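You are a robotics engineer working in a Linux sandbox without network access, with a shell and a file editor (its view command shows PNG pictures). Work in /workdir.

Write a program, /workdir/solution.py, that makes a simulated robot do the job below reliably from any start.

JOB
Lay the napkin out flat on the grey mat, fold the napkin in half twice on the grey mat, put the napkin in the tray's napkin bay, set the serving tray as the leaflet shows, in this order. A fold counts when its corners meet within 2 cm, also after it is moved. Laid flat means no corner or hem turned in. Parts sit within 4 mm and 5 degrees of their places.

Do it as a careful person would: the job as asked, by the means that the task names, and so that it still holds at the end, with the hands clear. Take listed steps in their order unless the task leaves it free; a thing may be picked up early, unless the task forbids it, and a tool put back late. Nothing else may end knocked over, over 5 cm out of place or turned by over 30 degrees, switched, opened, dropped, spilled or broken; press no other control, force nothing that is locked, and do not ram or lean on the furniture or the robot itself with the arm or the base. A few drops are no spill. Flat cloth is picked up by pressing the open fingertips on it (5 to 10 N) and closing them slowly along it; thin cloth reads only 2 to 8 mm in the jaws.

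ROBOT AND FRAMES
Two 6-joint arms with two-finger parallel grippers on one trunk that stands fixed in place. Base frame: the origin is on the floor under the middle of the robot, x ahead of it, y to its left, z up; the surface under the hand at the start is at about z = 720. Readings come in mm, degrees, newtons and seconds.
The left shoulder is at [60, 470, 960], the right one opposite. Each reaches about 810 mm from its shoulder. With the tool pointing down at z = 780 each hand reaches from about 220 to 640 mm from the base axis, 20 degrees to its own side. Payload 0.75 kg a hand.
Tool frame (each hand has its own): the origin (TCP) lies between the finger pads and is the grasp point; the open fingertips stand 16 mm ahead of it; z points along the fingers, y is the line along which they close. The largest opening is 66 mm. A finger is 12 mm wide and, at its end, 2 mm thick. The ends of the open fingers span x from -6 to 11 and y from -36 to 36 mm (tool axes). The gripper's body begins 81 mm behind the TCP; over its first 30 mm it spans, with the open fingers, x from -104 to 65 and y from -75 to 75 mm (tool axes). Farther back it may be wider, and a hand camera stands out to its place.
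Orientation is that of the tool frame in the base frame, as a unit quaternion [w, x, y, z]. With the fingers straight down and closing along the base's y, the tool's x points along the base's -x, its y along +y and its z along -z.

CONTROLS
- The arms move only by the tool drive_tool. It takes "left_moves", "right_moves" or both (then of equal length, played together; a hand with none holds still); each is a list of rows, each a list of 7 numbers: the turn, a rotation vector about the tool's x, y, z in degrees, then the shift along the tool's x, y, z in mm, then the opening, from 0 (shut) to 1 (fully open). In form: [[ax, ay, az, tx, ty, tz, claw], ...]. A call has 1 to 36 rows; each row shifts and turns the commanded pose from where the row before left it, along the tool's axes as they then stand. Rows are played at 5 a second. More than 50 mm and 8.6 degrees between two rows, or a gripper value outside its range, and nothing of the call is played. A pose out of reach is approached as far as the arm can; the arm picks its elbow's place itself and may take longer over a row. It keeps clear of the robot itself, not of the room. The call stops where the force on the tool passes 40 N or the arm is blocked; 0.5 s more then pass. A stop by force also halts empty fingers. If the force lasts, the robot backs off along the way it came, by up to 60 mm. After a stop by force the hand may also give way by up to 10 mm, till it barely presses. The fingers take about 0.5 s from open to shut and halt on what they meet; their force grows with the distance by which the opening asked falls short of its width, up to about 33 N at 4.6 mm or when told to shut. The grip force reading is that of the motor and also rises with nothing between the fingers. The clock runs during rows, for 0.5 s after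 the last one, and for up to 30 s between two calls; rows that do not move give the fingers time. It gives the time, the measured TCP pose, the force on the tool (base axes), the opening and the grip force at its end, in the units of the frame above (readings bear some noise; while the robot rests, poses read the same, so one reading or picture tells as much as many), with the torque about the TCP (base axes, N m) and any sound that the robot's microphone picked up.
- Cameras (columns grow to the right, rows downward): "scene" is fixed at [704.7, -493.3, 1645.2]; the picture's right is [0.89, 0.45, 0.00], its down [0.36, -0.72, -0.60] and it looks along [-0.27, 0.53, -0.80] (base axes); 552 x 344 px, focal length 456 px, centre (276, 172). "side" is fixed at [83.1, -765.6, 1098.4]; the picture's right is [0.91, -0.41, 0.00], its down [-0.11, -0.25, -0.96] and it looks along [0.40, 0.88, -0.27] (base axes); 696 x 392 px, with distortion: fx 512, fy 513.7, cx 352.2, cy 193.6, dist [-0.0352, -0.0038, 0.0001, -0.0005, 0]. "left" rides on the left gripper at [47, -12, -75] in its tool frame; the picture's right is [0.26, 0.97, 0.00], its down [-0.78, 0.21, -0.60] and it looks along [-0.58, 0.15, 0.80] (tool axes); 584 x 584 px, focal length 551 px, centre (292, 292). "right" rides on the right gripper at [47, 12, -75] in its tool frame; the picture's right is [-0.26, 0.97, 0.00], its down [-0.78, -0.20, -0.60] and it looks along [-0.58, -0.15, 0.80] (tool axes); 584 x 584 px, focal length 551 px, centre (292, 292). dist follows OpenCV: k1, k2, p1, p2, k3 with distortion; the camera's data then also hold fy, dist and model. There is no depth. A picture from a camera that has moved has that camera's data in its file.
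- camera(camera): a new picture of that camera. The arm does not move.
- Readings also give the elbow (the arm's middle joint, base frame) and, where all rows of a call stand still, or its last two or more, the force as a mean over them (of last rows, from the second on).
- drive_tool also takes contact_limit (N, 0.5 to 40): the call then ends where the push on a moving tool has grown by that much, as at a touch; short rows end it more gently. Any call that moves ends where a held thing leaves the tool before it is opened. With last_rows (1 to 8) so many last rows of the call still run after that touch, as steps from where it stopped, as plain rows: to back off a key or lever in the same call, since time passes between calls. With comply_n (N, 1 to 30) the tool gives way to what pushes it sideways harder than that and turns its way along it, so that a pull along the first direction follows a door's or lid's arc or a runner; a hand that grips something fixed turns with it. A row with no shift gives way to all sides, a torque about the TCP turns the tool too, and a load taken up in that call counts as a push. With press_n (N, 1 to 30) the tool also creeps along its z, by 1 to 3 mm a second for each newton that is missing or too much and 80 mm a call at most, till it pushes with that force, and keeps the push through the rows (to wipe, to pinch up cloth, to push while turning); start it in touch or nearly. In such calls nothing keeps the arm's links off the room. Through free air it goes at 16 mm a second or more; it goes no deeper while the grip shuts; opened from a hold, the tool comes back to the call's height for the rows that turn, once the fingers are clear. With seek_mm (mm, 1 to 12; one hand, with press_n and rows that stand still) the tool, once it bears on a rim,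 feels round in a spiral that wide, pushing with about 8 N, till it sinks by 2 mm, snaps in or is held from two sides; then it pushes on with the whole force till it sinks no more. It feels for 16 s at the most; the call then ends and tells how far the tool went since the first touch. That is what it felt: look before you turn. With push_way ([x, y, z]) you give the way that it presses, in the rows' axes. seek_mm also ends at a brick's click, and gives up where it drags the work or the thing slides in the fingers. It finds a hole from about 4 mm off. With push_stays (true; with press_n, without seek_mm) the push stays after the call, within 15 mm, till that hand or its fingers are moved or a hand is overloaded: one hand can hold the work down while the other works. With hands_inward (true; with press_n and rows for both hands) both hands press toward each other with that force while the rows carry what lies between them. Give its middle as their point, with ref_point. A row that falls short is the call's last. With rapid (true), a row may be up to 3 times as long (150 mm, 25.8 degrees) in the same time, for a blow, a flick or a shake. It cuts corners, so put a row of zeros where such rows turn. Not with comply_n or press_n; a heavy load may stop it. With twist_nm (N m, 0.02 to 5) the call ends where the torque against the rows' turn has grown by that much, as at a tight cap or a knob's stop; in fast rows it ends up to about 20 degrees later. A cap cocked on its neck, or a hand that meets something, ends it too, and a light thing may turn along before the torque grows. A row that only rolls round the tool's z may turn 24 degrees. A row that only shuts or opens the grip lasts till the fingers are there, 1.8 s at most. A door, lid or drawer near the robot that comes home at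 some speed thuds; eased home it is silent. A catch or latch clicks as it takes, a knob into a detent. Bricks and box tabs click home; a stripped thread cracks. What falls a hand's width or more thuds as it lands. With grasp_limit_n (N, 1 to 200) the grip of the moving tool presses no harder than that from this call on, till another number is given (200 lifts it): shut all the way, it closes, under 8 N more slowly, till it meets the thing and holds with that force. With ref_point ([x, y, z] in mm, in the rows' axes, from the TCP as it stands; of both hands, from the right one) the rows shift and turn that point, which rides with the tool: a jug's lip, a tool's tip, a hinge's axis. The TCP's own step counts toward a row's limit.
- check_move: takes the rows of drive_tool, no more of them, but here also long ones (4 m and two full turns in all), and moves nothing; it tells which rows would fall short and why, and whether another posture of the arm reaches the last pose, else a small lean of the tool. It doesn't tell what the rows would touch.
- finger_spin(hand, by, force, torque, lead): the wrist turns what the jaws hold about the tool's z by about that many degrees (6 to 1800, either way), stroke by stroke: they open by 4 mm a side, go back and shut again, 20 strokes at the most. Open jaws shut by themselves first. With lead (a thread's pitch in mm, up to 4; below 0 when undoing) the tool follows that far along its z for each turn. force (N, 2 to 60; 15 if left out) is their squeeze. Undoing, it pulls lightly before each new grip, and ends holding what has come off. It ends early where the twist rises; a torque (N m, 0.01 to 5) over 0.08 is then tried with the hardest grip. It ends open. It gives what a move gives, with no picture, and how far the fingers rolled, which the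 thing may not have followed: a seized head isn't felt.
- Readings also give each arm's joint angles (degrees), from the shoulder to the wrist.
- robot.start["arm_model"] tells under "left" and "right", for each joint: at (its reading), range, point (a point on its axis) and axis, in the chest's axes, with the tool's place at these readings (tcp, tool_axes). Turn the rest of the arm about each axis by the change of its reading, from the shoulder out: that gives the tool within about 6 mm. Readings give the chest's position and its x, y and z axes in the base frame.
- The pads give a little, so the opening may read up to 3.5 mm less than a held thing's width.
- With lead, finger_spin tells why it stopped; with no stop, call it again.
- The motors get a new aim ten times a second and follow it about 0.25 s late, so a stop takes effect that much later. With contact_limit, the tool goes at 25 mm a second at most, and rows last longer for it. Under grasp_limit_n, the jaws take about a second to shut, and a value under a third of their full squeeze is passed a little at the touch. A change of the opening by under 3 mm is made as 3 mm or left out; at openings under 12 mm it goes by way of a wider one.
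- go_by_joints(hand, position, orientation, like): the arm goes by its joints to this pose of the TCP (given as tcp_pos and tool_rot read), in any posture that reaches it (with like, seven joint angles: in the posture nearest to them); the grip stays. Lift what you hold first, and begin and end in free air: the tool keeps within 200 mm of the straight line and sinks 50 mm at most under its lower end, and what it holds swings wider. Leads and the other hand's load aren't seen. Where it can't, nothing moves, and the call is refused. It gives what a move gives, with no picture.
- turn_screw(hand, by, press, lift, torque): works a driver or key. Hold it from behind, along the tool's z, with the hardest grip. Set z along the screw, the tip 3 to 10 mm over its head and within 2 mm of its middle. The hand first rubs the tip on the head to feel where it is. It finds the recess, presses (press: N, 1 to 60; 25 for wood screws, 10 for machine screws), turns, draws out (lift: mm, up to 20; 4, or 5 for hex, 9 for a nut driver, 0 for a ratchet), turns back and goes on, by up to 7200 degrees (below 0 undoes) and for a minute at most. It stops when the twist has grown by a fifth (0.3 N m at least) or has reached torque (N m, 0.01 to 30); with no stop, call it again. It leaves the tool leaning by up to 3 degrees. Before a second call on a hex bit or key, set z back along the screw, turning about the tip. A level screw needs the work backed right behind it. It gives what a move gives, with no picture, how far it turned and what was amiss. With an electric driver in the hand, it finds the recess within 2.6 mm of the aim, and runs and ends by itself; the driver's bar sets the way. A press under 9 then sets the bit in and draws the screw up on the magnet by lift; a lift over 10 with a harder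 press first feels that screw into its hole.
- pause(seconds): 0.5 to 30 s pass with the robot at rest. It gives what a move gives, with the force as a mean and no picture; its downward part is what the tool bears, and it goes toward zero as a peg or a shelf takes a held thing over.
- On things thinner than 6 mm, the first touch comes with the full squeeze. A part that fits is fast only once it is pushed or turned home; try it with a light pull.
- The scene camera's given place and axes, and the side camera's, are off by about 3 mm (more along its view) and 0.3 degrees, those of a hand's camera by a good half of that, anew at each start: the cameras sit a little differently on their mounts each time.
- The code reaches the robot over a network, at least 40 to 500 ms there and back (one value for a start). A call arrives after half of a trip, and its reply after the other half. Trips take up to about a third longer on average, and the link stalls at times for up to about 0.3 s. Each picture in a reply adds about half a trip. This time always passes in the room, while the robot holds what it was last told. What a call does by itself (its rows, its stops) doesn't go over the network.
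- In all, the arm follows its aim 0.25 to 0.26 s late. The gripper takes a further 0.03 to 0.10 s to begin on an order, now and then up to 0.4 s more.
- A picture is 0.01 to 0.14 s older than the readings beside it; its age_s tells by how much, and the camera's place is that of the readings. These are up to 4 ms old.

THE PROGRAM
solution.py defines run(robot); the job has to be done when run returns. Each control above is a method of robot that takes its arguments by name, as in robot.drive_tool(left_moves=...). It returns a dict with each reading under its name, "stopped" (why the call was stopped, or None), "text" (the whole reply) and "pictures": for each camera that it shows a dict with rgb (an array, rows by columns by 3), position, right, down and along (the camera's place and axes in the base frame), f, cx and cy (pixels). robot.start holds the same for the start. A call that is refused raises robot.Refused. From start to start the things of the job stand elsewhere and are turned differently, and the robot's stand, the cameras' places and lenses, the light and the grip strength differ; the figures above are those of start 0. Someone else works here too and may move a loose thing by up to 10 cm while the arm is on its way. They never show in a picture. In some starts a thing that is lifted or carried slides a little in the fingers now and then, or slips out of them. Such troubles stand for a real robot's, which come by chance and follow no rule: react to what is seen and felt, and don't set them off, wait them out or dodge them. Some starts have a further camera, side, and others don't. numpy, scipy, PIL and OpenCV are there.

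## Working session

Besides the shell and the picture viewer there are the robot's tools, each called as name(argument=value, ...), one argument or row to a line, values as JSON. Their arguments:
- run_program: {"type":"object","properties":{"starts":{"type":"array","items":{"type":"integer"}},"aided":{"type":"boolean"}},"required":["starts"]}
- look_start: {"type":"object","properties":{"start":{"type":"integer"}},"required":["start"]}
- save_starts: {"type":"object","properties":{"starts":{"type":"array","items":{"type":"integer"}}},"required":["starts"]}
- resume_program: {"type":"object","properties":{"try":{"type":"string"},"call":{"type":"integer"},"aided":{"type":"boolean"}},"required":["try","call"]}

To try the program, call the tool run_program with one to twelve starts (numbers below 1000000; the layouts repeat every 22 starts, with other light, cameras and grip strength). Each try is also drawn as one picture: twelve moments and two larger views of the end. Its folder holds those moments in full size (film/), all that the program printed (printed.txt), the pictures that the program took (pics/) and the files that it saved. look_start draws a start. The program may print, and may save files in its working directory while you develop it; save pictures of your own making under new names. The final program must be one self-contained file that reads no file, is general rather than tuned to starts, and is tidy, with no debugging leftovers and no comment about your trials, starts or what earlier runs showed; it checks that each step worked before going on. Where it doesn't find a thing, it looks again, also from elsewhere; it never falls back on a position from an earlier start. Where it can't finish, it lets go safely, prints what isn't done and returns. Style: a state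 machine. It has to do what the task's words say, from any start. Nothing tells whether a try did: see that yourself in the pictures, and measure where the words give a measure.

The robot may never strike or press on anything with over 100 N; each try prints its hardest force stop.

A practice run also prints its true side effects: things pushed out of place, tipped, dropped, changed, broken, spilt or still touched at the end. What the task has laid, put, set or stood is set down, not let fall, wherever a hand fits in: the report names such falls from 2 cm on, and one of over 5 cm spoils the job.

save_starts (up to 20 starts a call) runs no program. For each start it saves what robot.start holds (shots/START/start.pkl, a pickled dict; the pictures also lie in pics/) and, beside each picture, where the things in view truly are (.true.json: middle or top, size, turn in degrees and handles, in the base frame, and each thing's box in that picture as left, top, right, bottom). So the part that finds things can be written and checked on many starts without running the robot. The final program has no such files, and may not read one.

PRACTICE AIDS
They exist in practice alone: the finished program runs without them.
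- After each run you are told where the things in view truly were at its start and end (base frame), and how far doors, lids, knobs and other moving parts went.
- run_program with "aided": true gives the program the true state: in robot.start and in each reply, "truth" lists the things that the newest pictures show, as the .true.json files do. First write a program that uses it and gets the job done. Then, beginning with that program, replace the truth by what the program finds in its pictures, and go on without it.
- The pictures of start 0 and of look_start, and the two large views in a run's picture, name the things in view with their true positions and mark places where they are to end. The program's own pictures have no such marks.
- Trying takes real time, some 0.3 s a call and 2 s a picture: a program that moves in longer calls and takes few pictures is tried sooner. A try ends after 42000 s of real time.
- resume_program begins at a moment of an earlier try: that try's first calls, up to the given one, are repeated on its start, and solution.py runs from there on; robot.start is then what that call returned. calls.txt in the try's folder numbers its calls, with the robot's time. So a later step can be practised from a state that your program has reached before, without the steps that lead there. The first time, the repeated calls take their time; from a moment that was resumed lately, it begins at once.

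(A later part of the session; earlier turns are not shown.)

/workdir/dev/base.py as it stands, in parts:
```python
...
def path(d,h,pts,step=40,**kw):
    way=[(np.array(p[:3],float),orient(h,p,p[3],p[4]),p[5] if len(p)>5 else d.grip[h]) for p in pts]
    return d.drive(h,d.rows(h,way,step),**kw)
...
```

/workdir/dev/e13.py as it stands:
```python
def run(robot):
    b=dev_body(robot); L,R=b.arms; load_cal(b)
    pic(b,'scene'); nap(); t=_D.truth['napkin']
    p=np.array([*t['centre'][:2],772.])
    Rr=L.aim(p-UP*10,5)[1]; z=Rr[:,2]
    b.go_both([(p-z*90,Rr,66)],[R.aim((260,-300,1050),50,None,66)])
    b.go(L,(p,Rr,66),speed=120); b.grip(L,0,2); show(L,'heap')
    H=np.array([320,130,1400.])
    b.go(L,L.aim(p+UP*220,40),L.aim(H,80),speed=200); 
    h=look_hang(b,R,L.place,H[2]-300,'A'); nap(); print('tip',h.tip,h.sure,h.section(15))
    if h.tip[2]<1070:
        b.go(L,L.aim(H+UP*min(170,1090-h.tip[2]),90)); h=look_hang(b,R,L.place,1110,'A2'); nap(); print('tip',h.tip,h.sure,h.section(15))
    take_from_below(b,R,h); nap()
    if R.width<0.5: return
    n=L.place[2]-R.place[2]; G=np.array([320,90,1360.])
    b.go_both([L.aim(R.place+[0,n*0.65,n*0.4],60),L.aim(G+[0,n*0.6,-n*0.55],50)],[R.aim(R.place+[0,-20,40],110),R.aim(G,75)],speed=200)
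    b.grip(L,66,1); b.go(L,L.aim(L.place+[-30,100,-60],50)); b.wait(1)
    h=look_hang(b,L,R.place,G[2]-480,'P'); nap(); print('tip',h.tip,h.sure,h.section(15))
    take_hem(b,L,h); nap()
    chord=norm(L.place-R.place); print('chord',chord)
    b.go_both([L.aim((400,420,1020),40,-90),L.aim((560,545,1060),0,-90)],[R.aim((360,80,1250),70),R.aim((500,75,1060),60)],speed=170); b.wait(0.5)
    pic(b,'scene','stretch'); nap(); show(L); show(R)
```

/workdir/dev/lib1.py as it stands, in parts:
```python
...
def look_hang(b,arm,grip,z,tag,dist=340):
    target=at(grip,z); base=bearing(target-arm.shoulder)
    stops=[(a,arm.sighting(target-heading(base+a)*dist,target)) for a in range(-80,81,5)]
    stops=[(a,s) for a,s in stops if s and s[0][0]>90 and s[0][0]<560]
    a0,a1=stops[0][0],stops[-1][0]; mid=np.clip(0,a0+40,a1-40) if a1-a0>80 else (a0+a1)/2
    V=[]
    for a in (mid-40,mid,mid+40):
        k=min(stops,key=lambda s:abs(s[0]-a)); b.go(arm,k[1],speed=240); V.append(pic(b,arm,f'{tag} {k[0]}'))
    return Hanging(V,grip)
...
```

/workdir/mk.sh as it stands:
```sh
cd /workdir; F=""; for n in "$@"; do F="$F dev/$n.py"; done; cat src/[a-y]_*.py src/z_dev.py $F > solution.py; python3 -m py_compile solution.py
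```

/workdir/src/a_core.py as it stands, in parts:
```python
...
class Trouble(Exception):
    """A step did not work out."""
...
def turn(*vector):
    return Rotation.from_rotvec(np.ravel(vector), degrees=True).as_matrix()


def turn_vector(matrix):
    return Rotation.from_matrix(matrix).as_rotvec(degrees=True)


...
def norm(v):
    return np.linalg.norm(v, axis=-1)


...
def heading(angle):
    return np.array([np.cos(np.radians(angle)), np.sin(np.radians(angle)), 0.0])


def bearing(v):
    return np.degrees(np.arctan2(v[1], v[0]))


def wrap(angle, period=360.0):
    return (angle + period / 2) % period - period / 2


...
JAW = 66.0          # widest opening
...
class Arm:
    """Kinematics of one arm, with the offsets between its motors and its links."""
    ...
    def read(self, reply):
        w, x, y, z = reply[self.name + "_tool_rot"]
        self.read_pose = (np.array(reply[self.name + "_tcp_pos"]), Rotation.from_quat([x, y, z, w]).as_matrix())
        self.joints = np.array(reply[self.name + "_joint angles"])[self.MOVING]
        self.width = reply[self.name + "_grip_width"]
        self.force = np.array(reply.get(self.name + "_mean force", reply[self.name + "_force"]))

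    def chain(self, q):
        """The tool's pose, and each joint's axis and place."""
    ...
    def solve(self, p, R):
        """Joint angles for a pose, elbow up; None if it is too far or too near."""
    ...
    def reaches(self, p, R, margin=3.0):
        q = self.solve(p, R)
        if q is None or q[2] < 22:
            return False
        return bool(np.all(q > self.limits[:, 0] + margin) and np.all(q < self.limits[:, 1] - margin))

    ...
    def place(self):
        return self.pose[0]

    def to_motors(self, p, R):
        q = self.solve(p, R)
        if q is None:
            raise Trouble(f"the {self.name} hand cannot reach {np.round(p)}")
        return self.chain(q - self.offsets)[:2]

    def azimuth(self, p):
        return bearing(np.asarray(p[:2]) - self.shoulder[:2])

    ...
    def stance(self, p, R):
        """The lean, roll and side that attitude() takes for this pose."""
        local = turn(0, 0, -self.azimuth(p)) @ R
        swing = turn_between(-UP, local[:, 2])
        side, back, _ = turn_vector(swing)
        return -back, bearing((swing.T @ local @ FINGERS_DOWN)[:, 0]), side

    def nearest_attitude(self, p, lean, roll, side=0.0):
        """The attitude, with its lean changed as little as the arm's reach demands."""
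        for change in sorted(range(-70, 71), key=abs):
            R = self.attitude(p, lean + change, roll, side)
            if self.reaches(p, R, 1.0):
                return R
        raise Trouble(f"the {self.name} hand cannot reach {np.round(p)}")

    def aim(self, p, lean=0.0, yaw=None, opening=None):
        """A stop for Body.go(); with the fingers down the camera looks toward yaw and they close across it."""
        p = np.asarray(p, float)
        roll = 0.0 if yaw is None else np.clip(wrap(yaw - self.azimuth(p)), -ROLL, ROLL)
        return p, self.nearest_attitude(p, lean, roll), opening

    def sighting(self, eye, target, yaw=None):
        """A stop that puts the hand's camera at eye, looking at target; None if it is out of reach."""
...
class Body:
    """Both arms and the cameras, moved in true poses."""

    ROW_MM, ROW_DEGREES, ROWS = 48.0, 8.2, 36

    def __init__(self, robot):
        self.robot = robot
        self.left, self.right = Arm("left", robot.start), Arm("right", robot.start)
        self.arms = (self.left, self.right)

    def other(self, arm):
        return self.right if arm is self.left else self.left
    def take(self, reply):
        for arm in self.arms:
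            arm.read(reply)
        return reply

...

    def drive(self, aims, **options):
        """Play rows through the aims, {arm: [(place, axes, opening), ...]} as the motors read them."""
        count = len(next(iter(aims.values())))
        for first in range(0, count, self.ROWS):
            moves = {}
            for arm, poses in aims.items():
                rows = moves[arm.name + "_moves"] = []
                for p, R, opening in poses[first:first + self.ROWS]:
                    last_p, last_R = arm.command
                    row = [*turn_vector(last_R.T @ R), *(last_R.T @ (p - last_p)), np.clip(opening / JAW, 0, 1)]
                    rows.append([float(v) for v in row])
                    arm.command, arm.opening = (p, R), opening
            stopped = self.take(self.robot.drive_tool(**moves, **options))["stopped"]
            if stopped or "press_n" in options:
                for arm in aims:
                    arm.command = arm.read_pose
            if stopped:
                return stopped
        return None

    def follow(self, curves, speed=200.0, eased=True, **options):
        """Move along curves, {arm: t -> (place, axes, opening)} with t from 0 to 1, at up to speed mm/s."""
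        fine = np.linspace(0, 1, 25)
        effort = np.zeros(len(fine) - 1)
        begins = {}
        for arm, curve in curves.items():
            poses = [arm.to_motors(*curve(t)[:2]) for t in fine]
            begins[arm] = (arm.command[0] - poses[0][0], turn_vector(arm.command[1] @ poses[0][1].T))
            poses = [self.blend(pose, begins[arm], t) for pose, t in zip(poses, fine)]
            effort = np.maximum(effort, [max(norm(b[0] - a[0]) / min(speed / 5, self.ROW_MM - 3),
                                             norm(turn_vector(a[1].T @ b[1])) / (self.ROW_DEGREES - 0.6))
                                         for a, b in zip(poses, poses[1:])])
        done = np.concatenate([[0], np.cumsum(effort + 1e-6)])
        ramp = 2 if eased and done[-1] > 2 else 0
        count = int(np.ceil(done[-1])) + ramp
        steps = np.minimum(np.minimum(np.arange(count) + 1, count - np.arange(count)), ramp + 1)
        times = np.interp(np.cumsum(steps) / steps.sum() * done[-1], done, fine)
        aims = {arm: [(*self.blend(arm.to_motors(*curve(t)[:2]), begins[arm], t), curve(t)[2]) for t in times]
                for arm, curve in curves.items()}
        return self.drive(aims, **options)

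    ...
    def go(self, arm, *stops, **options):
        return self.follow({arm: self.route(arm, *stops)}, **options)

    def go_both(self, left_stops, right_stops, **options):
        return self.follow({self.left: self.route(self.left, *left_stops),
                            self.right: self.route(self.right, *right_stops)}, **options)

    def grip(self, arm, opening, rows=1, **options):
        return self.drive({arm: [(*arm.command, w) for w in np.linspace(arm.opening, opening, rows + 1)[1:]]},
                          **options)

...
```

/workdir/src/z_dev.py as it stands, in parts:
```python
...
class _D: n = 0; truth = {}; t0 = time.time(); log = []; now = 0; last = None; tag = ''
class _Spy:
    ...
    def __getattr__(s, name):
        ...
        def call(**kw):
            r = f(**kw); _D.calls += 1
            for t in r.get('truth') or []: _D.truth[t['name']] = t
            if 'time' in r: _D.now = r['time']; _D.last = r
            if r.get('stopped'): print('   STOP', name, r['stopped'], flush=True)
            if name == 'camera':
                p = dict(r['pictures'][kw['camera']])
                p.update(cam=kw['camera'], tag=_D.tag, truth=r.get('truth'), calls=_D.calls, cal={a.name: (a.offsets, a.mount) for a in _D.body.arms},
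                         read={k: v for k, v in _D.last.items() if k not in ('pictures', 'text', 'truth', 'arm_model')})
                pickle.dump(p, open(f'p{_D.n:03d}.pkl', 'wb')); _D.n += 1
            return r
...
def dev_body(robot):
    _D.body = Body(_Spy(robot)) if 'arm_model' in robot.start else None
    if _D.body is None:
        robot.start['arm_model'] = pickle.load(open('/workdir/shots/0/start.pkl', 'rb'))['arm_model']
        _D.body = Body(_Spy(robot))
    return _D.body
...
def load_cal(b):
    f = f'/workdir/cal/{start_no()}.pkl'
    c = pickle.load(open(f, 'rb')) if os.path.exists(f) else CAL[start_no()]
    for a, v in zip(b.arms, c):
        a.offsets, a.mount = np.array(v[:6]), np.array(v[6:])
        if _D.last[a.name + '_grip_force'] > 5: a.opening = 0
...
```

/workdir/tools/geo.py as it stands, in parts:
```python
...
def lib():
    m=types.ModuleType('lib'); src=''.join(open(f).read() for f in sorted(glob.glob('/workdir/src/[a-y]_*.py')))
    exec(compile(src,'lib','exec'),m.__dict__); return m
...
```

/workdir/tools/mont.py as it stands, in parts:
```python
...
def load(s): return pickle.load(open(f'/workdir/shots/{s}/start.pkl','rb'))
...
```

View /workdir/view/m.png

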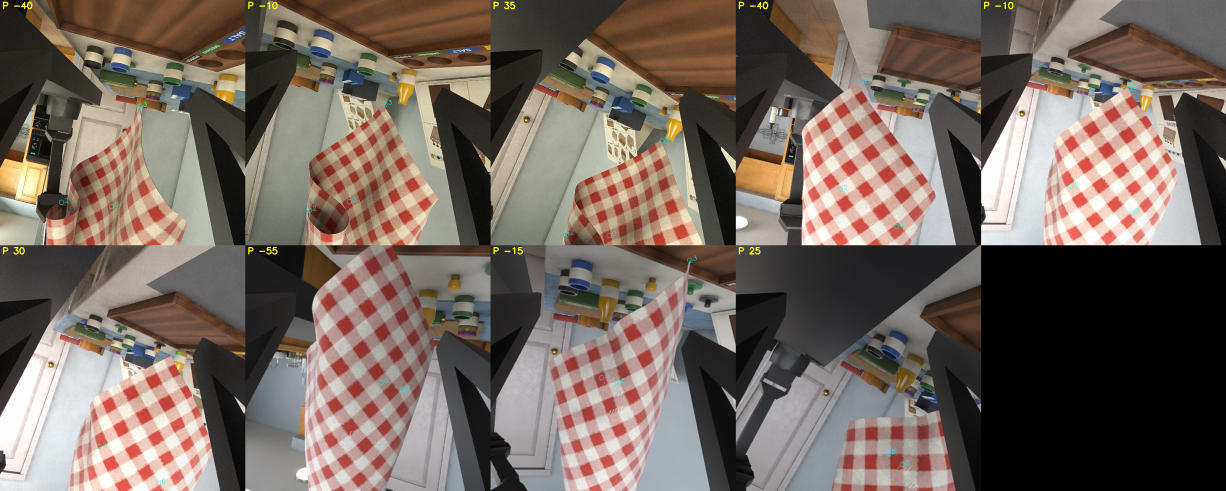

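```bash
cd /workdir; python3 - <<'E'
z=open('src/z_dev.py').read()
z=z.replace("            if r.get('stopped'):","            open('text.txt','a').write(f'--- {_D.calls} {name} {[(k,len(v) if isinstance(v,list) else v) for k,v in kw.items()]}\\n'+r.get('text','')+'\\n')\n            if r.get('stopped'):")
open('src/z_dev.py','w').write(z)
E
cat > dev/e14.py <<'E'
def run(robot):
    b=dev_body(robot); L,R=b.arms; load_cal(b)
    n=L.place[2]-R.place[2]; G=np.array([320,90,1360.])
    b.go_both([L.aim(R.place+[0,n*0.65,n*0.4],60),L.aim(G+[0,n*0.6,-n*0.55],50)],[R.aim(R.place+[0,-20,40],110),R.aim(G,75)],speed=200)
    print(_D.last['text'][:900]); print(R.command[0],L.command[0])
E
sh mk.sh lib1 e14
```

```text
(no output)
```

resume_program(
  try="023_start10",
  call=16,
  aided=true,
)

```text
start 10: the program ran to its end; ended at 33 s after 1 calls; force stops 0; side effects: table napkin is still touched; picture: runs/024_start10/film.png
truly, at the start (base frame, mm): napkin middle [393.0, 200.0, 747.0], its own corners [[318.0, 310.0, 727.0], [327.0, 138.0, 727.0], [386.0, 191.0, 797.0], [496.0, 282.0, 727.0]], 21% lying open; grey mat top [518.0, 570.0, 720.0], turned -90.0 degrees; tray's napkin bay top [384.0, 209.0, 726.0], turned -98.0 degrees; serving tray middle [423.0, 203.0, 730.0], turned -98.0 degrees; oil cruet middle [350.0, -143.0, 767.0], turned 151.0 degrees; yellow stopper middle [411.0, -47.0, 733.0], turned -2.0 degrees; salt pot middle [269.0, -73.0, 743.0], turned 100.0 degrees; blue lid middle [573.0, -166.0, 732.0], turned -26.0 degrees; oregano pot middle [427.0, -177.0, 743.0], turned 14.0 degrees; green lid middle [478.0, -9.0, 732.0], turned 55.0 degrees; pepper pot middle [255.0, -151.0, 743.0], turned -120.0 degrees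; black lid middle [566.0, -64.0, 732.0], turned -8.0 degrees; brown carton back wall middle [368.0, -665.0, 731.0], turned to 178.0 degrees (shut 90.0, open 0.0); brown carton back top flap middle [454.0, -665.0, 731.0], turned to 0.0 degrees (shut 90.0, open 0.0); brown carton right wall middle [368.0, -700.0, 724.0], turned to 2.0 degrees (shut 90.0, open 0.0); brown carton back bottom flap middle [281.0, -665.0, 731.0], turned to 0.0 degrees (shut 90.0, open 0.0)
truly, at the end (base frame, mm): napkin middle [325.0, 171.0, 1182.0], its own corners [[256.0, 188.0, 1056.0], [312.0, 84.0, 1373.0], [388.0, 32.0, 1061.0], [323.0, 276.0, 1071.0]], 13% lying open; grey mat top [518.0, 570.0, 720.0], turned -90.0 degrees; tray's napkin bay top [384.0, 209.0, 726.0], turned -98.0 degrees; serving tray middle [423.0, 203.0, 730.0], turned -98.0 degrees; oil cruet middle [350.0, -143.0, 767.0], turned 151.0 degrees; yellow stopper middle [411.0, -47.0, 733.0], turned -2.0 degrees; salt pot middle [269.0, -73.0, 743.0], turned 100.0 degrees; blue lid middle [573.0, -166.0, 732.0], turned -26.0 degrees; oregano pot middle [427.0, -177.0, 743.0], turned 14.0 degrees; green lid middle [478.0, -9.0, 732.0], turned 55.0 degrees; pepper pot middle [255.0, -151.0, 743.0], turned -120.0 degrees; black lid middle [566.0, -64.0, 732.0], turned -8.0 degrees
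truly, parts that move: brown carton back wall turns from 90 (shut) to 0 (open) degrees: 178 at the start, 178 to 178 on the way, 178 at the end; brown carton back top flap turns from 90 (shut) to 0 (open) degrees: 0 at the start, 0 to 0 on the way, 0 at the end; brown carton right wall turns from 90 (shut) to 0 (open) degrees: 2 at the start, 2 to 2 on the way, 2 at the end; brown carton back bottom flap turns from 90 (shut) to 0 (open) degrees: 0 at the start, 0 to 0 on the way, 0 at the end; brown carton left bottom flap turns from 90 (shut) to 0 (open) degrees: 0 at the start, 0 to 0 on the way, 0 at the end; brown carton left wall turns from 90 (shut) to 0 (open) degrees: 2 at the start, 2 to 2 on the way, 2 at the end
time: 33.0
left_tcp_pos: [318.9, 235.7, 1221.3]
left_tool_rot: [0.395, 0.311, 0.849, -0.159]
left_force: [-2.5, 2.6, -5.8]
left_ft_torque: [-0.14, -0.11, -0.07]
left_grip_width: 2.5
left_grip_force: 27.5
left_joint angles: [42.2, -28.1, 0.0, 99.5, -0.1, 58.3, 1.9]
left_elbow: [-6.1, 529.9, 1252.9]
right_tcp_pos: [310.5, 83.7, 1371.4]
right_tool_rot: [0.558, -0.405, 0.638, 0.343]
right_force: [-4.8, -9.2, -9.3]
right_ft_torque: [0.14, -0.11, -0.03]
right_grip_width: 1.1
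right_grip_force: 28.2
right_joint angles: [66.4, 24.8, 0.0, 25.3, -3.1, 48.1, 1.6]
right_elbow: [132.1, -305.0, 1206.9]
left joints allow a turn about the tool's z of: [170.0, -170.0]
right joints allow a turn about the tool's z of: [170.0, -170.0]
chest position: [0.1, 0.0, 960.0]
chest axes: [[1.0, 0.0, 0.0], [0.0, 1.0, 0.0], [0.0, 0.0, 1.0]]
[ 317.1   91.1 1359.5] [ 319.9  237.8 1224.5]
```

```bash
cd /workdir; sed -n '15,36p' runs/023_start10/calls.txt | tr '\n' ';'; echo; sed -n '15,27p' runs/023_start3/calls.txt | tr '\n' ';'; ls runs/023_start10; grep -n STOP runs/023_start10/printed.txt
```

```text
15 28.4 s camera;16 29.8 s drive_tool;17 32.5 s drive_tool;18 34.1 s drive_tool;19 36.0 s drive_tool;20 37.6 s pause;21 41.4 s drive_tool;22 41.5 s camera;23 43.8 s drive_tool;24 43.9 s camera;25 45.6 s drive_tool;26 45.7 s camera;27 47.1 s drive_tool;28 47.2 s camera;29 48.1 s drive_tool;30 48.9 s drive_tool;31 49.0 s camera;32 50.5 s drive_tool;33 51.5 s drive_tool;34 52.6 s pause;35 52.7 s camera;
15 33.8 s camera;16 35.8 s drive_tool;17 39.0 s drive_tool;18 40.3 s drive_tool;19 42.2 s drive_tool;20 44.1 s pause;21 47.4 s drive_tool;22 47.6 s camera;23 49.8 s drive_tool;24 50.0 s camera;25 51.4 s drive_tool;26 51.6 s camera;calls.txt
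film
film.png
p000.pkl
p001.pkl
p002.pkl
p003.pkl
p004.pkl
p005.pkl
p006.pkl
p007.pkl
p008.pkl
p009.pkl
p010.pkl
pics
printed.txt
solution.py
```

View /workdir/runs/023_start10/film.png

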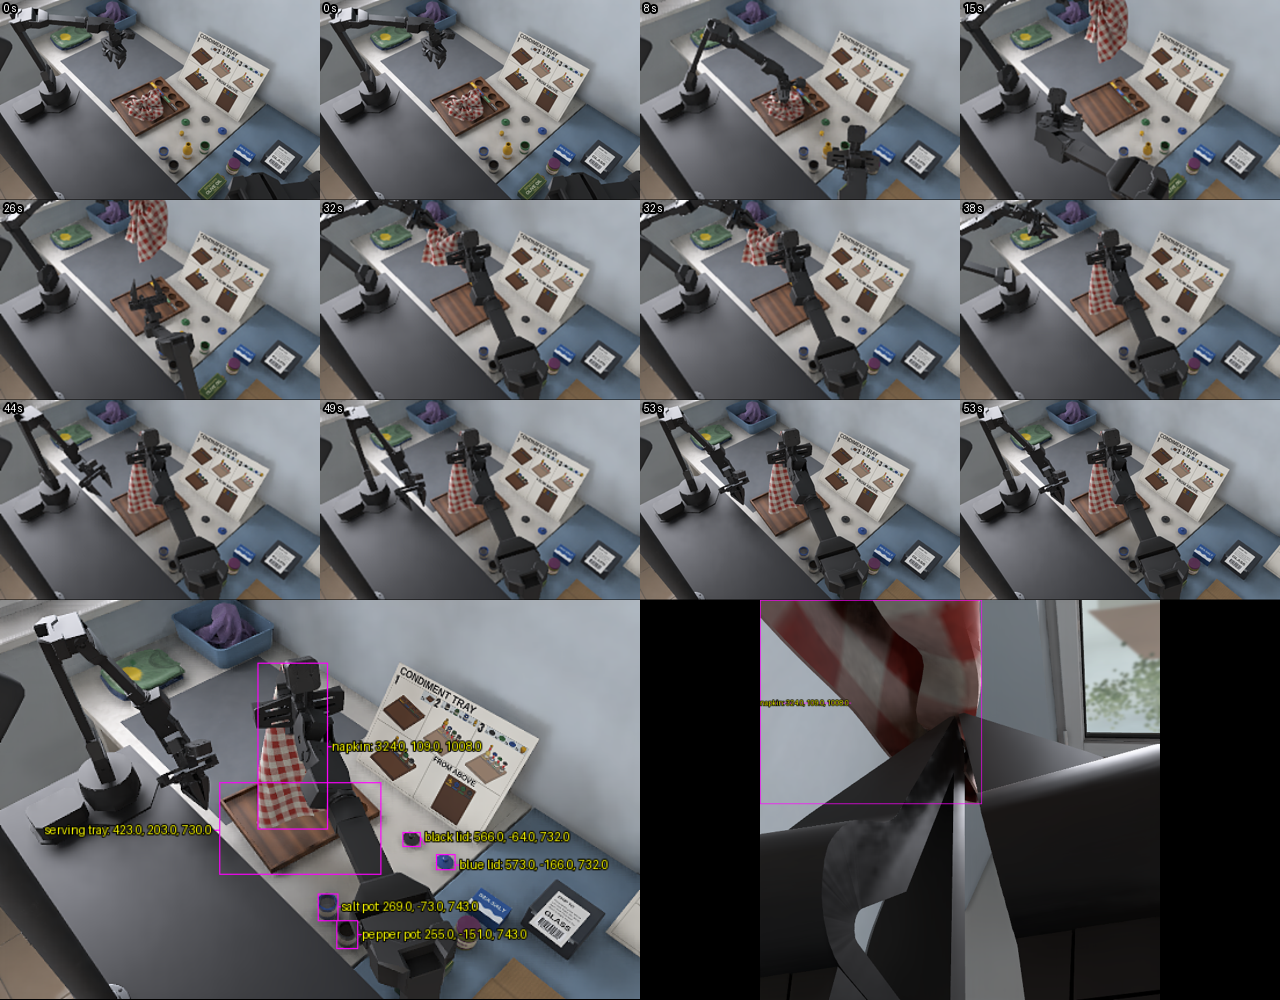

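```bash
cd /workdir; cat > dev/e15.py <<'E'
def run(robot):
    b=dev_body(robot); L,R=b.arms; load_cal(b); r=b.robot
    def rep(x):
        t=x['text']; print([l for l in t.split('\n') if not l.startswith(('right_','left_f','left_g','left_e','left_t','chest','right j','left j'))], x['left_tcp_pos'], x['stopped'], [k for k in x if not k.startswith(('left_','right_'))])
    b.go(L,L.aim((500,470,1000),0,0))
    rep(r.drive_tool(left_moves=[[0,0,0,-40,0,0,1]]*8))
    rep(r.drive_tool(left_moves=[[0,0,0,40,0,0,1]]*2))
    rep(r.drive_tool(left_moves=[[0,0,0,40,0,4,1]]*14))
    rep(r.drive_tool(left_moves=[[0,0,0,-40,0,0,1]]*3))
    rep(r.drive_tool(left_moves=[[0,0,0,0,0,25,1]]*6))
    rep(r.drive_tool(left_moves=[[0,0,0,20,0,0,1]]*9))
    rep(r.drive_tool(left_moves=[[0,0,0,-20,0,0,1]]*4))
E
sh mk.sh lib1 e15
```

```text
(no output)
```

run_program(
  starts=[3],
  aided=true,
)

```text
start 3: the program ran to its end; ended at 15 s after 8 calls; force stops 0; side effects: none; picture: runs/025_start3/film.png
truly, at the start (base frame, mm): napkin middle [459.0, -83.0, 747.0], its own corners [[380.0, 24.0, 727.0], [396.0, -148.0, 727.0], [452.0, -93.0, 797.0], [559.0, 3.0, 727.0]], 21% lying open; grey mat top [568.0, 320.0, 720.0], turned -90.0 degrees; tray's napkin bay top [449.0, -75.0, 726.0], turned -96.0 degrees; serving tray middle [489.0, -79.0, 730.0], turned -96.0 degrees; oil cruet middle [654.0, -321.0, 767.0], turned 137.0 degrees; yellow stopper middle [579.0, -370.0, 733.0], turned 22.0 degrees; salt pot middle [600.0, -454.0, 743.0], turned -26.0 degrees; blue lid middle [311.0, -444.0, 732.0], turned -86.0 degrees; oregano pot middle [478.0, -413.0, 743.0], turned -38.0 degrees; green lid middle [394.0, -305.0, 732.0], turned 136.0 degrees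; pepper pot middle [315.0, -332.0, 743.0], turned -85.0 degrees; black lid middle [547.0, -304.0, 732.0], turned 19.0 degrees; olive oil tin middle [362.0, -575.0, 740.0], turned 0.0 degrees; caper jar middle [493.0, -575.0, 753.0], turned -90.0 degrees; sea salt box middle [583.0, -570.0, 740.0], turned -86.0 degrees
truly, at the end (base frame, mm): napkin middle [459.0, -83.0, 747.0], its own corners [[380.0, 24.0, 727.0], [396.0, -148.0, 727.0], [452.0, -93.0, 797.0], [559.0, 3.0, 727.0]], 21% lying open; grey mat top [568.0, 320.0, 720.0], turned -90.0 degrees; tray's napkin bay top [449.0, -75.0, 726.0], turned -96.0 degrees; serving tray middle [489.0, -79.0, 730.0], turned -96.0 degrees; oil cruet middle [654.0, -321.0, 767.0], turned 137.0 degrees; yellow stopper middle [579.0, -370.0, 733.0], turned 22.0 degrees; salt pot middle [600.0, -454.0, 743.0], turned -26.0 degrees; blue lid middle [311.0, -444.0, 732.0], turned -86.0 degrees; oregano pot middle [478.0, -413.0, 743.0], turned -38.0 degrees; green lid middle [394.0, -305.0, 732.0], turned 136.0 degrees; pepper pot middle [315.0, -332.0, 743.0], turned -85.0 degrees; black lid middle [547.0, -304.0, 732.0], turned 19.0 degrees; folded t-shirt middle [471.0, 749.0, 751.0], turned -89.0 degrees; folded t-shirt middle [468.0, 753.0, 730.0], turned -91.0 degrees; olive oil tin middle [362.0, -575.0, 740.0], turned 0.0 degrees; caper jar middle [493.0, -575.0, 753.0], turned -90.0 degrees
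['time: 5.0', 'left_joint angles: [-0.2, 54.2, 0.0, 14.3, 0.7, 111.7, 0.1]', 'left hand out of reach, approached as far as the arm can: row 3 (row 3: the arm is stretched; short by 6.0 mm and 0.0 degrees)'] [616.6, 470.0, 997.1] None ['stopped', 'text', 'time', 'left hand out of reach, approached as far as the arm can', "left joints allow a turn about the tool's z of", 'chest position', 'chest axes', 'truth', 'pictures']
['time: 6.5', 'left_joint angles: [-0.2, 25.0, 0.0, 68.1, 0.8, 88.0, -0.2]'] [536.5, 469.5, 991.4] None ['stopped', 'text', 'time', "left joints allow a turn about the tool's z of", 'chest position', 'chest axes', 'truth', 'pictures']
['time: 9.4', 'left_joint angles: [0.2, -61.5, 0.0, 151.4, 0.7, 89.0, 0.3]', "left hand out of reach, approached as far as the arm can: row 11 (row 11: the arm would meet the robot's body; short by 30.0 mm and 0.0 degrees)"] [128.5, 467.1, 956.4] None ['stopped', 'text', 'time', 'left hand out of reach, approached as far as the arm can', "left joints allow a turn about the tool's z of", 'chest position', 'chest axes', 'truth', 'pictures']
['time: 10.7', 'left_joint angles: [-0.2, -31.5, 0.0, 139.7, 0.7, 71.9, -0.4]'] [238.4, 468.2, 953.4] None ['stopped', 'text', 'time', "left joints allow a turn about the tool's z of", 'chest position', 'chest axes', 'truth', 'pictures']
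['time: 12.6', 'left_joint angles: [0.3, -6.0, 0.0, 154.2, 1.1, 31.0, -0.6]'] [248.6, 467.0, 809.8] None ['stopped', 'text', 'time', "left joints allow a turn about the tool's z of", 'chest position', 'chest axes', 'truth', 'pictures']
['time: 13.7', 'left_joint angles: [0.5, -8.6, 0.0, 158.3, 1.2, 30.2, -0.5]', "left hand out of reach, approached as far as the arm can: row 2 (row 2: the arm would meet the robot's body; short by 17.0 mm and 0.0 degrees)"] [226.1, 466.4, 806.9] None ['stopped', 'text', 'time', 'left hand out of reach, approached as far as the arm can', "left joints allow a turn about the tool's z of", 'chest position', 'chest axes', 'truth', 'pictures']
['time: 15.2', 'left_joint angles: [0.3, 2.3, 0.0, 143.6, 1.2, 33.7, -0.6]'] [301.3, 466.4, 809.3] None ['stopped', 'text', 'time', "left joints allow a turn about the tool's z of", 'chest position', 'chest axes', 'truth', 'pictures']
```

```bash
cd /workdir; python3 - <<'E'
s=open('src/a_core.py').read()
i=s.index('    def drive(self, aims'); j=s.index('    def grip(self')
s=s[:i]+'''    def drive(self, aims, **options):
        """Play rows through the aims, {arm: [(place, axes, opening), ...]} as the motors read them.

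        Returns why they were cut short, or None.
        """
        count = len(next(iter(aims.values())))
        for first in range(0, count, self.ROWS):
            moves = {}
            for arm, poses in aims.items():
                rows = moves[arm.name + "_moves"] = []
                for p, R, opening in poses[first:first + self.ROWS]:
                    last_p, last_R = arm.command
                    row = [*turn_vector(last_R.T @ R), *(last_R.T @ (p - last_p)), np.clip(opening / JAW, 0, 1)]
                    rows.append([float(v) for v in row])
                    arm.command, arm.opening = (p, R), opening
            reply = self.take(self.robot.drive_tool(**moves, **options))
            stopped = reply["stopped"] or next((key for key in reply if "out of reach" in key), None)
            if stopped or "press_n" in options:
                for arm in aims:
                    arm.command = arm.read_pose
            if stopped:
                return stopped
        return None

    def follow(self, curves, speed=200.0, **options):
        """Move along curves, {arm: t -> (joint angles, opening)} with t from 0 to 1, at up to speed mm/s."""
        gaps = {}
        for arm, curve in curves.items():
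            p, R = arm.chain(curve(0)[0] - arm.offsets)[:2]
            gaps[arm] = arm.command[0] - p, turn_vector(arm.command[1] @ R.T)

        def aims_at(arm, times):
            for t in times:
                q, opening = curves[arm](t)
                p, R = arm.chain(q - arm.offsets)[:2]
                yield p + gaps[arm][0] * (1 - t), turn(gaps[arm][1] * (1 - t)) @ R, opening

        fine = np.linspace(0, 1, 37)
        effort = np.zeros(len(fine) - 1)
        for arm in curves:
            poses = list(aims_at(arm, fine))
            effort = np.maximum(effort, [max(norm(b[0] - a[0]) / min(speed / 5, self.ROW_MM),
                                             norm(turn_vector(a[1].T @ b[1])) / self.ROW_DEGREES)
                                         for a, b in zip(poses, poses[1:])])
        done = np.concatenate([[0], np.cumsum(effort + 1e-6)])
        ramp = 2 if done[-1] > 2 else 0
        for count in range(int(np.ceil(done[-1])) + ramp, 400):
            steps = np.minimum(np.minimum(np.arange(count) + 1, count - np.arange(count)), ramp + 1)
            times = np.interp(np.cumsum(steps) / steps.sum() * done[-1], done, fine)
            aims = {arm: list(aims_at(arm, times)) for arm in curves}
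            if all(norm(b[0] - a[0]) < 49.5 and norm(turn_vector(a[1].T @ b[1])) < 8.5
                   for arm, poses in aims.items() for a, b in zip([arm.command] + poses, poses)):
                return self.drive(aims, **options)
        raise Trouble("no smooth way was found for the arm")

    @staticmethod
    def leg(arm, first, last):
        """Joint angles along a straight path, or along one by the joints where the wrist would swing over."""
        keys = np.array([[*p, *arm.stance(p, R)] for p, R, *_ in map(arm.chain, (first, last))])
        times = np.linspace(0, 1, 13)
        try:
            q = np.array([arm.solve(k[:3], arm.nearest_attitude(k[:3], *k[3:]))
                          for k in keys[0] + times[1:-1, None] * (keys[1] - keys[0])])
            q = np.vstack([first, q, last])
            if np.abs(np.diff(q[:, 3:], axis=0)).max() > 40 or (np.abs(q[:, 4]).min() < 10 < np.abs(q[:, 3]).max()):
                q[:, 3:] = first[3:] + times[:, None] * (last - first)[3:]
                q[:, :3] = first[:3] + times[:, None] * (last - first)[:3]
        except Trouble:
            q = first + times[:, None] * (last - first)
        return lambda t: np.array([np.interp(t, times, column) for column in q.T])

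    def route(self, arm, *stops):
        """A curve from here through stops (place, axes, opening); None keeps a value."""
        joints, openings = [arm.joints + arm.offsets], [arm.opening]
        for p, R, opening in stops:
            q = arm.solve(p, arm.nearest_attitude(p, *arm.stance(*arm.chain(joints[-1])[:2])) if R is None else R)
            if q is None:
                raise Trouble(f"the {arm.name} hand cannot reach {np.round(p)}")
            if abs(q[4]) < 4:
                q[3], q[5] = 0, wrap(q[3] + q[5])
            joints.append(q)
            openings.append(openings[-1] if opening is None else opening)
        legs = [self.leg(arm, first, last) for first, last in zip(joints, joints[1:])]

        def curve(t):
            k = min(int(t * len(legs)), len(legs) - 1)
            return legs[k](t * len(legs) - k), np.interp(t * len(legs), range(len(joints)), openings)
        return curve

    def move(self, stops, **options):
        """Take arms through their stops, {arm: [stop, ...]}; a way that falls short is taken up again."""
        for _ in range(3):
            stopped = self.follow({arm: self.route(arm, *way) for arm, way in stops.items()}, **options)
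            if not stopped or "out of reach" not in stopped:
                return stopped
            stops = {arm: way[-1:] for arm, way in stops.items()}
        raise Trouble("an arm did not get where it was sent")

    def go(self, arm, *stops, **options):
        return self.move({arm: stops}, **options)

    def go_both(self, left_stops, right_stops, **options):
        return self.move({self.left: left_stops, self.right: right_stops}, **options)

'''+s[j:]
s=s.replace("ROW_MM, ROW_DEGREES, ROWS = 48.0, 8.2, 36","ROW_MM, ROW_DEGREES, ROWS = 46.0, 7.9, 36")
s=s.replace("if q is None or q[2] < 22:","if q is None or not 20 < q[2] < 153:")
i=s.index('    def to_motors'); j=s.index('    def azimuth')
s=s[:i]+s[j:]
open('src/a_core.py','w').write(s)
z=open('src/z_dev.py').read()
z=z.replace("            if r.get('stopped'):","            for k in r:\n                if 'out of reach' in k: print('   SHORT', _D.calls, k[:10], r[k], flush=True)\n            if r.get('stopped'):")
open('src/z_dev.py','w').write(z)
d=open('dev/lib1.py').read()
d=d.replace("if s and s[0][0]>90 and s[0][0]<560","if s and (90 if z>1000 else 240)<s[0][0]<560")
open('dev/lib1.py','w').write(d)
d=open('dev/e13.py').read()
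d=d.replace("G=np.array([320,90,1360.])","G=np.array([340,40,1410.])").replace("R.aim(G,75)","R.aim(G,90)").replace("G[2]-480,'P')","G[2]-490,'P',290)")
open('dev/e13.py','w').write(d)
E
sh mk.sh lib1 e13; python3 - <<'E'
import sys;sys.path.insert(0,'/workdir/tools')
from geo import *
S=lib(); st=load(0)
L,R=S.Arm('left',st),S.Arm('right',st)
for arm,t,d in ((R,(320,130,1100),340),(L,(340,40,920),290)):
    t=np.array(t,float);base=S.bearing(t-arm.shoulder)
    print([(a,np.round(s[0]).tolist()) for a in range(-80,81,10) for s in [arm.sighting(t-S.heading(base+a)*d,t)] if s])
print(R.stance(*R.aim((340,40,1410),90)[:2]))
E
```

```text
[(-50, [79.0, 60.0, 1094.0]), (-40, [95.0, 19.0, 1094.0]), (-30, [118.0, -18.0, 1094.0]), (-20, [147.0, -51.0, 1094.0]), (-10, [181.0, -79.0, 1094.0]), (0, [219.0, -100.0, 1094.0]), (10, [260.0, -114.0, 1094.0]), (20, [304.0, -120.0, 1094.0]), (30, [347.0, -119.0, 1094.0]), (40, [390.0, -111.0, 1094.0]), (50, [431.0, -95.0, 1094.0])]
[(-80, [486.0, 178.0, 914.0]), (-70, [460.0, 201.0, 914.0]), (-60, [430.0, 220.0, 914.0]), (-50, [397.0, 233.0, 914.0]), (-40, [363.0, 240.0, 914.0]), (-30, [328.0, 241.0, 914.0]), (-20, [293.0, 235.0, 914.0]), (20, [179.0, 160.0, 914.0]), (30, [160.0, 130.0, 914.0]), (40, [147.0, 97.0, 914.0]), (50, [140.0, 63.0, 914.0]), (60, [139.0, 28.0, 914.0]), (70, [145.0, -7.0, 914.0]), (80, [156.0, -40.0, 914.0])]
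(np.float64(89.99999999999999), np.float64(2.96650864227354e-16), np.float64(4.659780878688592e-16))
```

run_program(
  starts=[0,3,10],
  aided=true,
)

```text
start 0: the program crashed; ended at 33 s after 14 calls; force stops 0; side effects: table napkin is still touched; picture: runs/026_start0/film.png
truly, at the start (base frame, mm): napkin middle [333.0, 119.0, 747.0], its own corners [[267.0, 235.0, 727.0], [263.0, 62.0, 727.0], [325.0, 111.0, 797.0], [442.0, 194.0, 727.0]], 21% lying open; grey mat top [468.0, 520.0, 720.0], turned -90.0 degrees; serving tray middle [363.0, 120.0, 730.0], turned -102.0 degrees; oil cruet middle [547.0, -129.0, 767.0], turned -163.0 degrees; yellow stopper middle [545.0, -200.0, 733.0], turned -137.0 degrees; salt pot middle [290.0, -90.0, 743.0], turned 93.0 degrees; blue lid middle [442.0, -228.0, 732.0], turned -61.0 degrees; oregano pot middle [417.0, -126.0, 743.0], turned -5.0 degrees; green lid middle [299.0, -188.0, 732.0], turned -81.0 degrees; pepper pot middle [219.0, -120.0, 743.0], turned 157.0 degrees; black lid middle [228.0, -198.0, 732.0], turned -110.0 degrees; caper jar middle [393.0, -375.0, 753.0], turned -90.0 degrees; olive oil tin middle [262.0, -375.0, 740.0], turned 0.0 degrees; sea salt box middle [483.0, -370.0, 740.0], turned -86.0 degrees; tray leaflet middle [732.0, -8.0, 853.0], turned -90.0 degrees
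truly, at the end (base frame, mm): napkin middle [335.0, 100.0, 1289.0], its own corners [[296.0, 192.0, 1241.0], [287.0, 84.0, 1119.0], [416.0, 111.0, 1155.0], [353.0, 156.0, 1265.0]], 11% lying open; grey mat top [468.0, 520.0, 720.0], turned -90.0 degrees; tray's napkin bay top [324.0, 128.0, 726.0], turned -102.0 degrees; serving tray middle [363.0, 120.0, 730.0], turned -102.0 degrees; oil cruet middle [547.0, -129.0, 767.0], turned -163.0 degrees; yellow stopper middle [545.0, -200.0, 733.0], turned -137.0 degrees; salt pot middle [290.0, -90.0, 743.0], turned 93.0 degrees; blue lid middle [442.0, -228.0, 732.0], turned -61.0 degrees; oregano pot middle [417.0, -126.0, 743.0], turned -5.0 degrees; green lid middle [299.0, -188.0, 732.0], turned -81.0 degrees; pepper pot middle [219.0, -120.0, 743.0], turned 157.0 degrees; black lid middle [228.0, -198.0, 732.0], turned -110.0 degrees
[1] t=0 real=0  NAP [[267, 235, 727], [263, 62, 727], [325, 111, 797], [442, 194, 727]] open 0.21 top 803.0 {}
[4] t=12.2 real=26 heap left [334.8 118.  774.9] lean 5.4 side 0.1 yaw -52.1 w 3.0 F [-0.5  0.5  1.8]
[11] t=24.7 real=65  NAP [[296, 192, 1241], [287, 84, 1119], [416, 111, 1155], [353, 156, 1264]] open 0.11 top 1417.0 {}
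tip [ 285.1   78.9 1124.5] True (array([ 295.4,   81.3, 1139.5]), array([ 0. , 16.5,  0. ]))
   SHORT 12 right hand row 22 (row 22: joint 5 at its end (1 is at the shoulder); short by 7.0 mm and 2.0 degrees)
   SHORT 13 right hand row 1 (row 1: joint 5 at its end (1 is at the shoulder); short by 9.0 mm and 2.0 degrees)
   SHORT 14 right hand row 1 (row 1: joint 5 at its end (1 is at the shoulder); short by 6.0 mm and 1.0 degrees)
Traceback (most recent call last):
  File "solution.py", line 676, in run
    take_from_below(b,R,h); nap()
    ~~~~~~~~~~~~~~~^^^^^^^
  File "solution.py", line 651, in take_from_below
    b.go(R,(p-z*70-UP*10,Rr,66)); b.go(R,(p-z*10,Rr,66),speed=120); b.settle(R,p,tries=1); pic(b,R,'below'); b.grip(R,0,2); show(R,'A')
    ~~~~^^^^^^^^^^^^^^^^^^^^^^^^
  File "solution.py", line 371, in go
    return self.move({arm: stops}, **options)
           ~~~~~~~~~^^^^^^^^^^^^^^^^^^^^^^^^^
  File "solution.py", line 368, in move
    raise Trouble("an arm did not get where it was sent")
<run_path>.Trouble: an arm did not get where it was sent

start 3: the program ran to its end; ended at 73 s after 35 calls; force stops 0; side effects: table napkin is still touched; picture: runs/026_start3/film.png
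truly, at the start (base frame, mm): napkin middle [459.0, -83.0, 747.0], its own corners [[380.0, 24.0, 727.0], [396.0, -148.0, 727.0], [452.0, -93.0, 797.0], [559.0, 3.0, 727.0]], 21% lying open; grey mat top [568.0, 320.0, 720.0], turned -90.0 degrees; tray's napkin bay top [449.0, -75.0, 726.0], turned -96.0 degrees; serving tray middle [489.0, -79.0, 730.0], turned -96.0 degrees; oil cruet middle [654.0, -321.0, 767.0], turned 137.0 degrees; yellow stopper middle [579.0, -370.0, 733.0], turned 22.0 degrees; salt pot middle [600.0, -454.0, 743.0], turned -26.0 degrees; blue lid middle [311.0, -444.0, 732.0], turned -86.0 degrees; oregano pot middle [478.0, -413.0, 743.0], turned -38.0 degrees; green lid middle [394.0, -305.0, 732.0], turned 136.0 degrees; pepper pot middle [315.0, -332.0, 743.0], turned -85.0 degrees; black lid middle [547.0, -304.0, 732.0], turned 19.0 degrees; olive oil tin middle [362.0, -575.0, 740.0], turned 0.0 degrees; caper jar middle [493.0, -575.0, 753.0], turned -90.0 degrees; sea salt box middle [583.0, -570.0, 740.0], turned -86.0 degrees
truly, at the end (base frame, mm): napkin middle [496.0, 81.0, 811.0], its own corners [[523.0, 55.0, 730.0], [506.0, 81.0, 1059.0], [517.0, 157.0, 738.0], [370.0, 70.0, 740.0]], 18% lying open; grey mat top [568.0, 320.0, 720.0], turned -90.0 degrees; tray's napkin bay top [449.0, -75.0, 726.0], turned -96.0 degrees; serving tray middle [489.0, -79.0, 730.0], turned -96.0 degrees; oil cruet middle [654.0, -321.0, 767.0], turned 137.0 degrees; yellow stopper middle [579.0, -370.0, 733.0], turned 22.0 degrees; salt pot middle [600.0, -454.0, 743.0], turned -26.0 degrees; blue lid middle [311.0, -444.0, 732.0], turned -86.0 degrees; oregano pot middle [478.0, -413.0, 743.0], turned -38.0 degrees; green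 lid middle [394.0, -305.0, 732.0], turned 136.0 degrees; pepper pot middle [315.0, -332.0, 743.0], turned -85.0 degrees; black lid middle [547.0, -304.0, 732.0], turned 19.0 degrees; folded t-shirt middle [471.0, 749.0, 751.0], turned -89.0 degrees; folded t-shirt middle [468.0, 753.0, 730.0], turned -91.0 degrees; purple t-shirt middle [812.0, 760.0, 759.0], its own corners (two of the hem, then the upper outer ends) [[731.0, 765.0, 726.0], [807.0, 783.0, 725.0], [828.0, 662.0, 725.0], [751.0, 833.0, 727.0]], the middle of its top edge [904.0, 707.0, 726.0], 17% lying open; laundry tub middle [803.0, 750.0, 762.0], turned -90.0 degrees
[1] t=0 real=0  NAP [[380, 24, 727], [396, -148, 727], [452, -93, 797], [559, 3, 727]] open 0.21 top 803.0 {}
[4] t=11.5 real=43 heap left [458.3 -83.2 770.6] lean 26.9 side 0.1 yaw -54.2 w 2.9 F [-1.3  1.7  0.9]
[11] t=24.1 real=116  NAP [[283, 184, 1247], [380, 85, 1143], [366, -13, 1199], [354, 174, 1258]] open 0.11 top 1418.0 {}
tip [ 380.    85.8 1141.8] True (array([ 382.2,   82.9, 1156.8]), array([-8.8, 10.9,  0. ]))
[16] t=34.8 real=175 A right [ 380.4   81.4 1141.3] lean 152.9 side 3.2 yaw 62.3 w 0.7 F [ 3.6  6.2 -2. ]
[16] t=34.8 real=175  NAP [[281, 184, 1248], [381, 77, 1151], [355, -12, 1200], [351, 172, 1257]] open 0.11 top 1420.0 {}
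[26] t=52.6 real=240  NAP [[368, 60, 1059], [345, 45, 1414], [273, 111, 1080], [341, 4, 905]] open 0.12 top 1424.0 {}
tip [337.1   1.5 905.9] True (array([340.6,  10.1, 920.9]), array([13.3,  9.7,  0. ]))
section [334.5  30.  965.9] [45.2 26.1  0. ]
hem [294.    5.6 965.9] [-10, 80, np.float64(19.999999999999996)]
[32] t=65.4 real=271 P left [294.9   6.9 967.1] lean 9.2 side 80.1 yaw 19.5 w 0.0 F [ 0.6 -7.4 -1.2]
[32] t=65.4 real=271  NAP [[360, 14, 1058], [345, 46, 1414], [318, 119, 1073], [267, -81, 988]] open 0.15 top 1424.0 {}
chord 441.59555722362217
[35] t=72.3 real=290  NAP [[523, 55, 730], [506, 81, 1059], [517, 157, 738], [370, 70, 740]] open 0.18 top 1063.0 {}
[35] t=72.3 real=290  left [ 559.2  543.3 1055.5] lean -0.6 side -1.1 yaw -89.9 w 0.0 F [-13.1  -2.4  -6.1]
[35] t=72.3 real=290  right [ 499.3   75.9 1054.1] lean 59.2 side -0.4 yaw 51.5 w 0.0 F [-5.4 -7.1 -1.1]

start 10: the program ran to its end; ended at 63 s after 35 calls; force stops 0; side effects: table napkin is still touched; picture: runs/026_start10/film.png
truly, at the start (base frame, mm): napkin middle [393.0, 200.0, 747.0], its own corners [[318.0, 310.0, 727.0], [327.0, 138.0, 727.0], [386.0, 191.0, 797.0], [496.0, 282.0, 727.0]], 21% lying open; grey mat top [518.0, 570.0, 720.0], turned -90.0 degrees; tray's napkin bay top [384.0, 209.0, 726.0], turned -98.0 degrees; serving tray middle [423.0, 203.0, 730.0], turned -98.0 degrees; oil cruet middle [350.0, -143.0, 767.0], turned 151.0 degrees; yellow stopper middle [411.0, -47.0, 733.0], turned -2.0 degrees; salt pot middle [269.0, -73.0, 743.0], turned 100.0 degrees; blue lid middle [573.0, -166.0, 732.0], turned -26.0 degrees; oregano pot middle [427.0, -177.0, 743.0], turned 14.0 degrees; green lid middle [478.0, -9.0, 732.0],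 turned 55.0 degrees; pepper pot middle [255.0, -151.0, 743.0], turned -120.0 degrees; black lid middle [566.0, -64.0, 732.0], turned -8.0 degrees; brown carton back wall middle [368.0, -665.0, 731.0], turned to 178.0 degrees (shut 90.0, open 0.0); brown carton back top flap middle [454.0, -665.0, 731.0], turned to 0.0 degrees (shut 90.0, open 0.0); brown carton right wall middle [368.0, -700.0, 724.0], turned to 2.0 degrees (shut 90.0, open 0.0); brown carton back bottom flap middle [281.0, -665.0, 731.0], turned to 0.0 degrees (shut 90.0, open 0.0)
truly, at the end (base frame, mm): napkin middle [538.0, 336.0, 960.0], its own corners [[518.0, 386.0, 829.0], [504.0, 82.0, 1045.0], [554.0, 298.0, 766.0], [536.0, 575.0, 1001.0]], 18% lying open; grey mat top [518.0, 570.0, 720.0], turned -90.0 degrees; tray's napkin bay top [384.0, 209.0, 726.0], turned -98.0 degrees; serving tray middle [423.0, 203.0, 730.0], turned -98.0 degrees; oil cruet middle [350.0, -143.0, 767.0], turned 151.0 degrees; yellow stopper middle [411.0, -47.0, 733.0], turned -2.0 degrees; salt pot middle [269.0, -73.0, 743.0], turned 100.0 degrees; blue lid middle [573.0, -166.0, 732.0], turned -26.0 degrees; oregano pot middle [427.0, -177.0, 743.0], turned 14.0 degrees; green lid middle [478.0, -9.0, 732.0], turned 55.0 degrees; pepper pot middle [255.0, -151.0, 743.0], turned -120.0 degrees; black lid middle [566.0, -64.0, 732.0], turned -8.0 degrees; tray leaflet middle [766.0, 28.0, 853.0], turned -89.0 degrees
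truly, parts that move: brown carton back wall turns from 90 (shut) to 0 (open) degrees: 178 at the start, 178 to 178 on the way, 178 at the end; brown carton back top flap turns from 90 (shut) to 0 (open) degrees: 0 at the start, 0 to 0 on the way, 0 at the end; brown carton right wall turns from 90 (shut) to 0 (open) degrees: 2 at the start, 2 to 2 on the way, 2 at the end; brown carton back bottom flap turns from 90 (shut) to 0 (open) degrees: 0 at the start, 0 to 0 on the way, 0 at the end; brown carton left bottom flap turns from 90 (shut) to 0 (open) degrees: 0 at the start, 0 to 0 on the way, 0 at the end; brown carton left wall turns from 90 (shut) to 0 (open) degrees: 2 at the start, 2 to 2 on the way, 2 at the end
[1] t=0 real=0  NAP [[318, 310, 727], [327, 138, 727], [386, 191, 797], [496, 282, 727]] open 0.21 top 803.0 {}
[4] t=11.6 real=36 heap left [395.4 201.4 774.1] lean 5.1 side -0.0 yaw -39.0 w 3.6 F [-1.2  1.3  2.3]
[11] t=23.4 real=88  NAP [[288, 190, 1228], [317, 103, 1161], [405, 24, 1216], [362, 141, 1258]] open 0.11 top 1416.0 {}
tip [ 312.9   99.7 1159.4] True (array([ 321. ,   99.3, 1174.4]), array([-6.5, 12.7,  0. ]))
[16] t=33.5 real=132 A right [ 317.4   97.9 1151.1] lean 152.3 side 4.0 yaw 68.9 w 1.1 F [ 1.8  4.  -2. ]
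[16] t=33.5 real=132  NAP [[286, 191, 1230], [318, 102, 1163], [404, 24, 1215], [360, 141, 1258]] open 0.11 top 1417.0 {}
[26] t=50.4 real=177  NAP [[391, 24, 1049], [341, 57, 1400], [354, 102, 1072], [326, 108, 894]] open 0.13 top 1413.0 {}
tip [326.9 105.1 895.5] True (array([324.8, 109.2, 910.5]), array([-13.3,   9.7,   0. ]))
section [320.2  92.8 955.5] [-36.1  40.    0. ]
hem [287.5 129.1 955.5] [0, 60, np.float64(-48.0)]
[32] t=57.4 real=193 P left [287.8 129.2 955.6] lean 59.1 side 9.1 yaw -47.9 w 1.7 F [-1.6  4.4  1.4]
[32] t=57.4 real=193  NAP [[393, 18, 1050], [341, 57, 1400], [349, 101, 1072], [316, 100, 897]] open 0.12 top 1413.0 {}
chord 453.3987394590844
[35] t=63.0 real=210  NAP [[519, 386, 828], [504, 82, 1045], [554, 298, 766], [537, 575, 1001]] open 0.18 top 1066.0 {}
[35] t=63.0 real=210  left [ 560.4  542.7 1057.9] lean -0.4 side -0.5 yaw -90.0 w 1.4 F [-13.5  -2.3  -6.5]
[35] t=63.0 real=210  right [ 498.4   74.9 1050.5] lean 58.7 side -0.5 yaw 52.0 w 1.1 F [-7.6 -9.9 -2.7]
```

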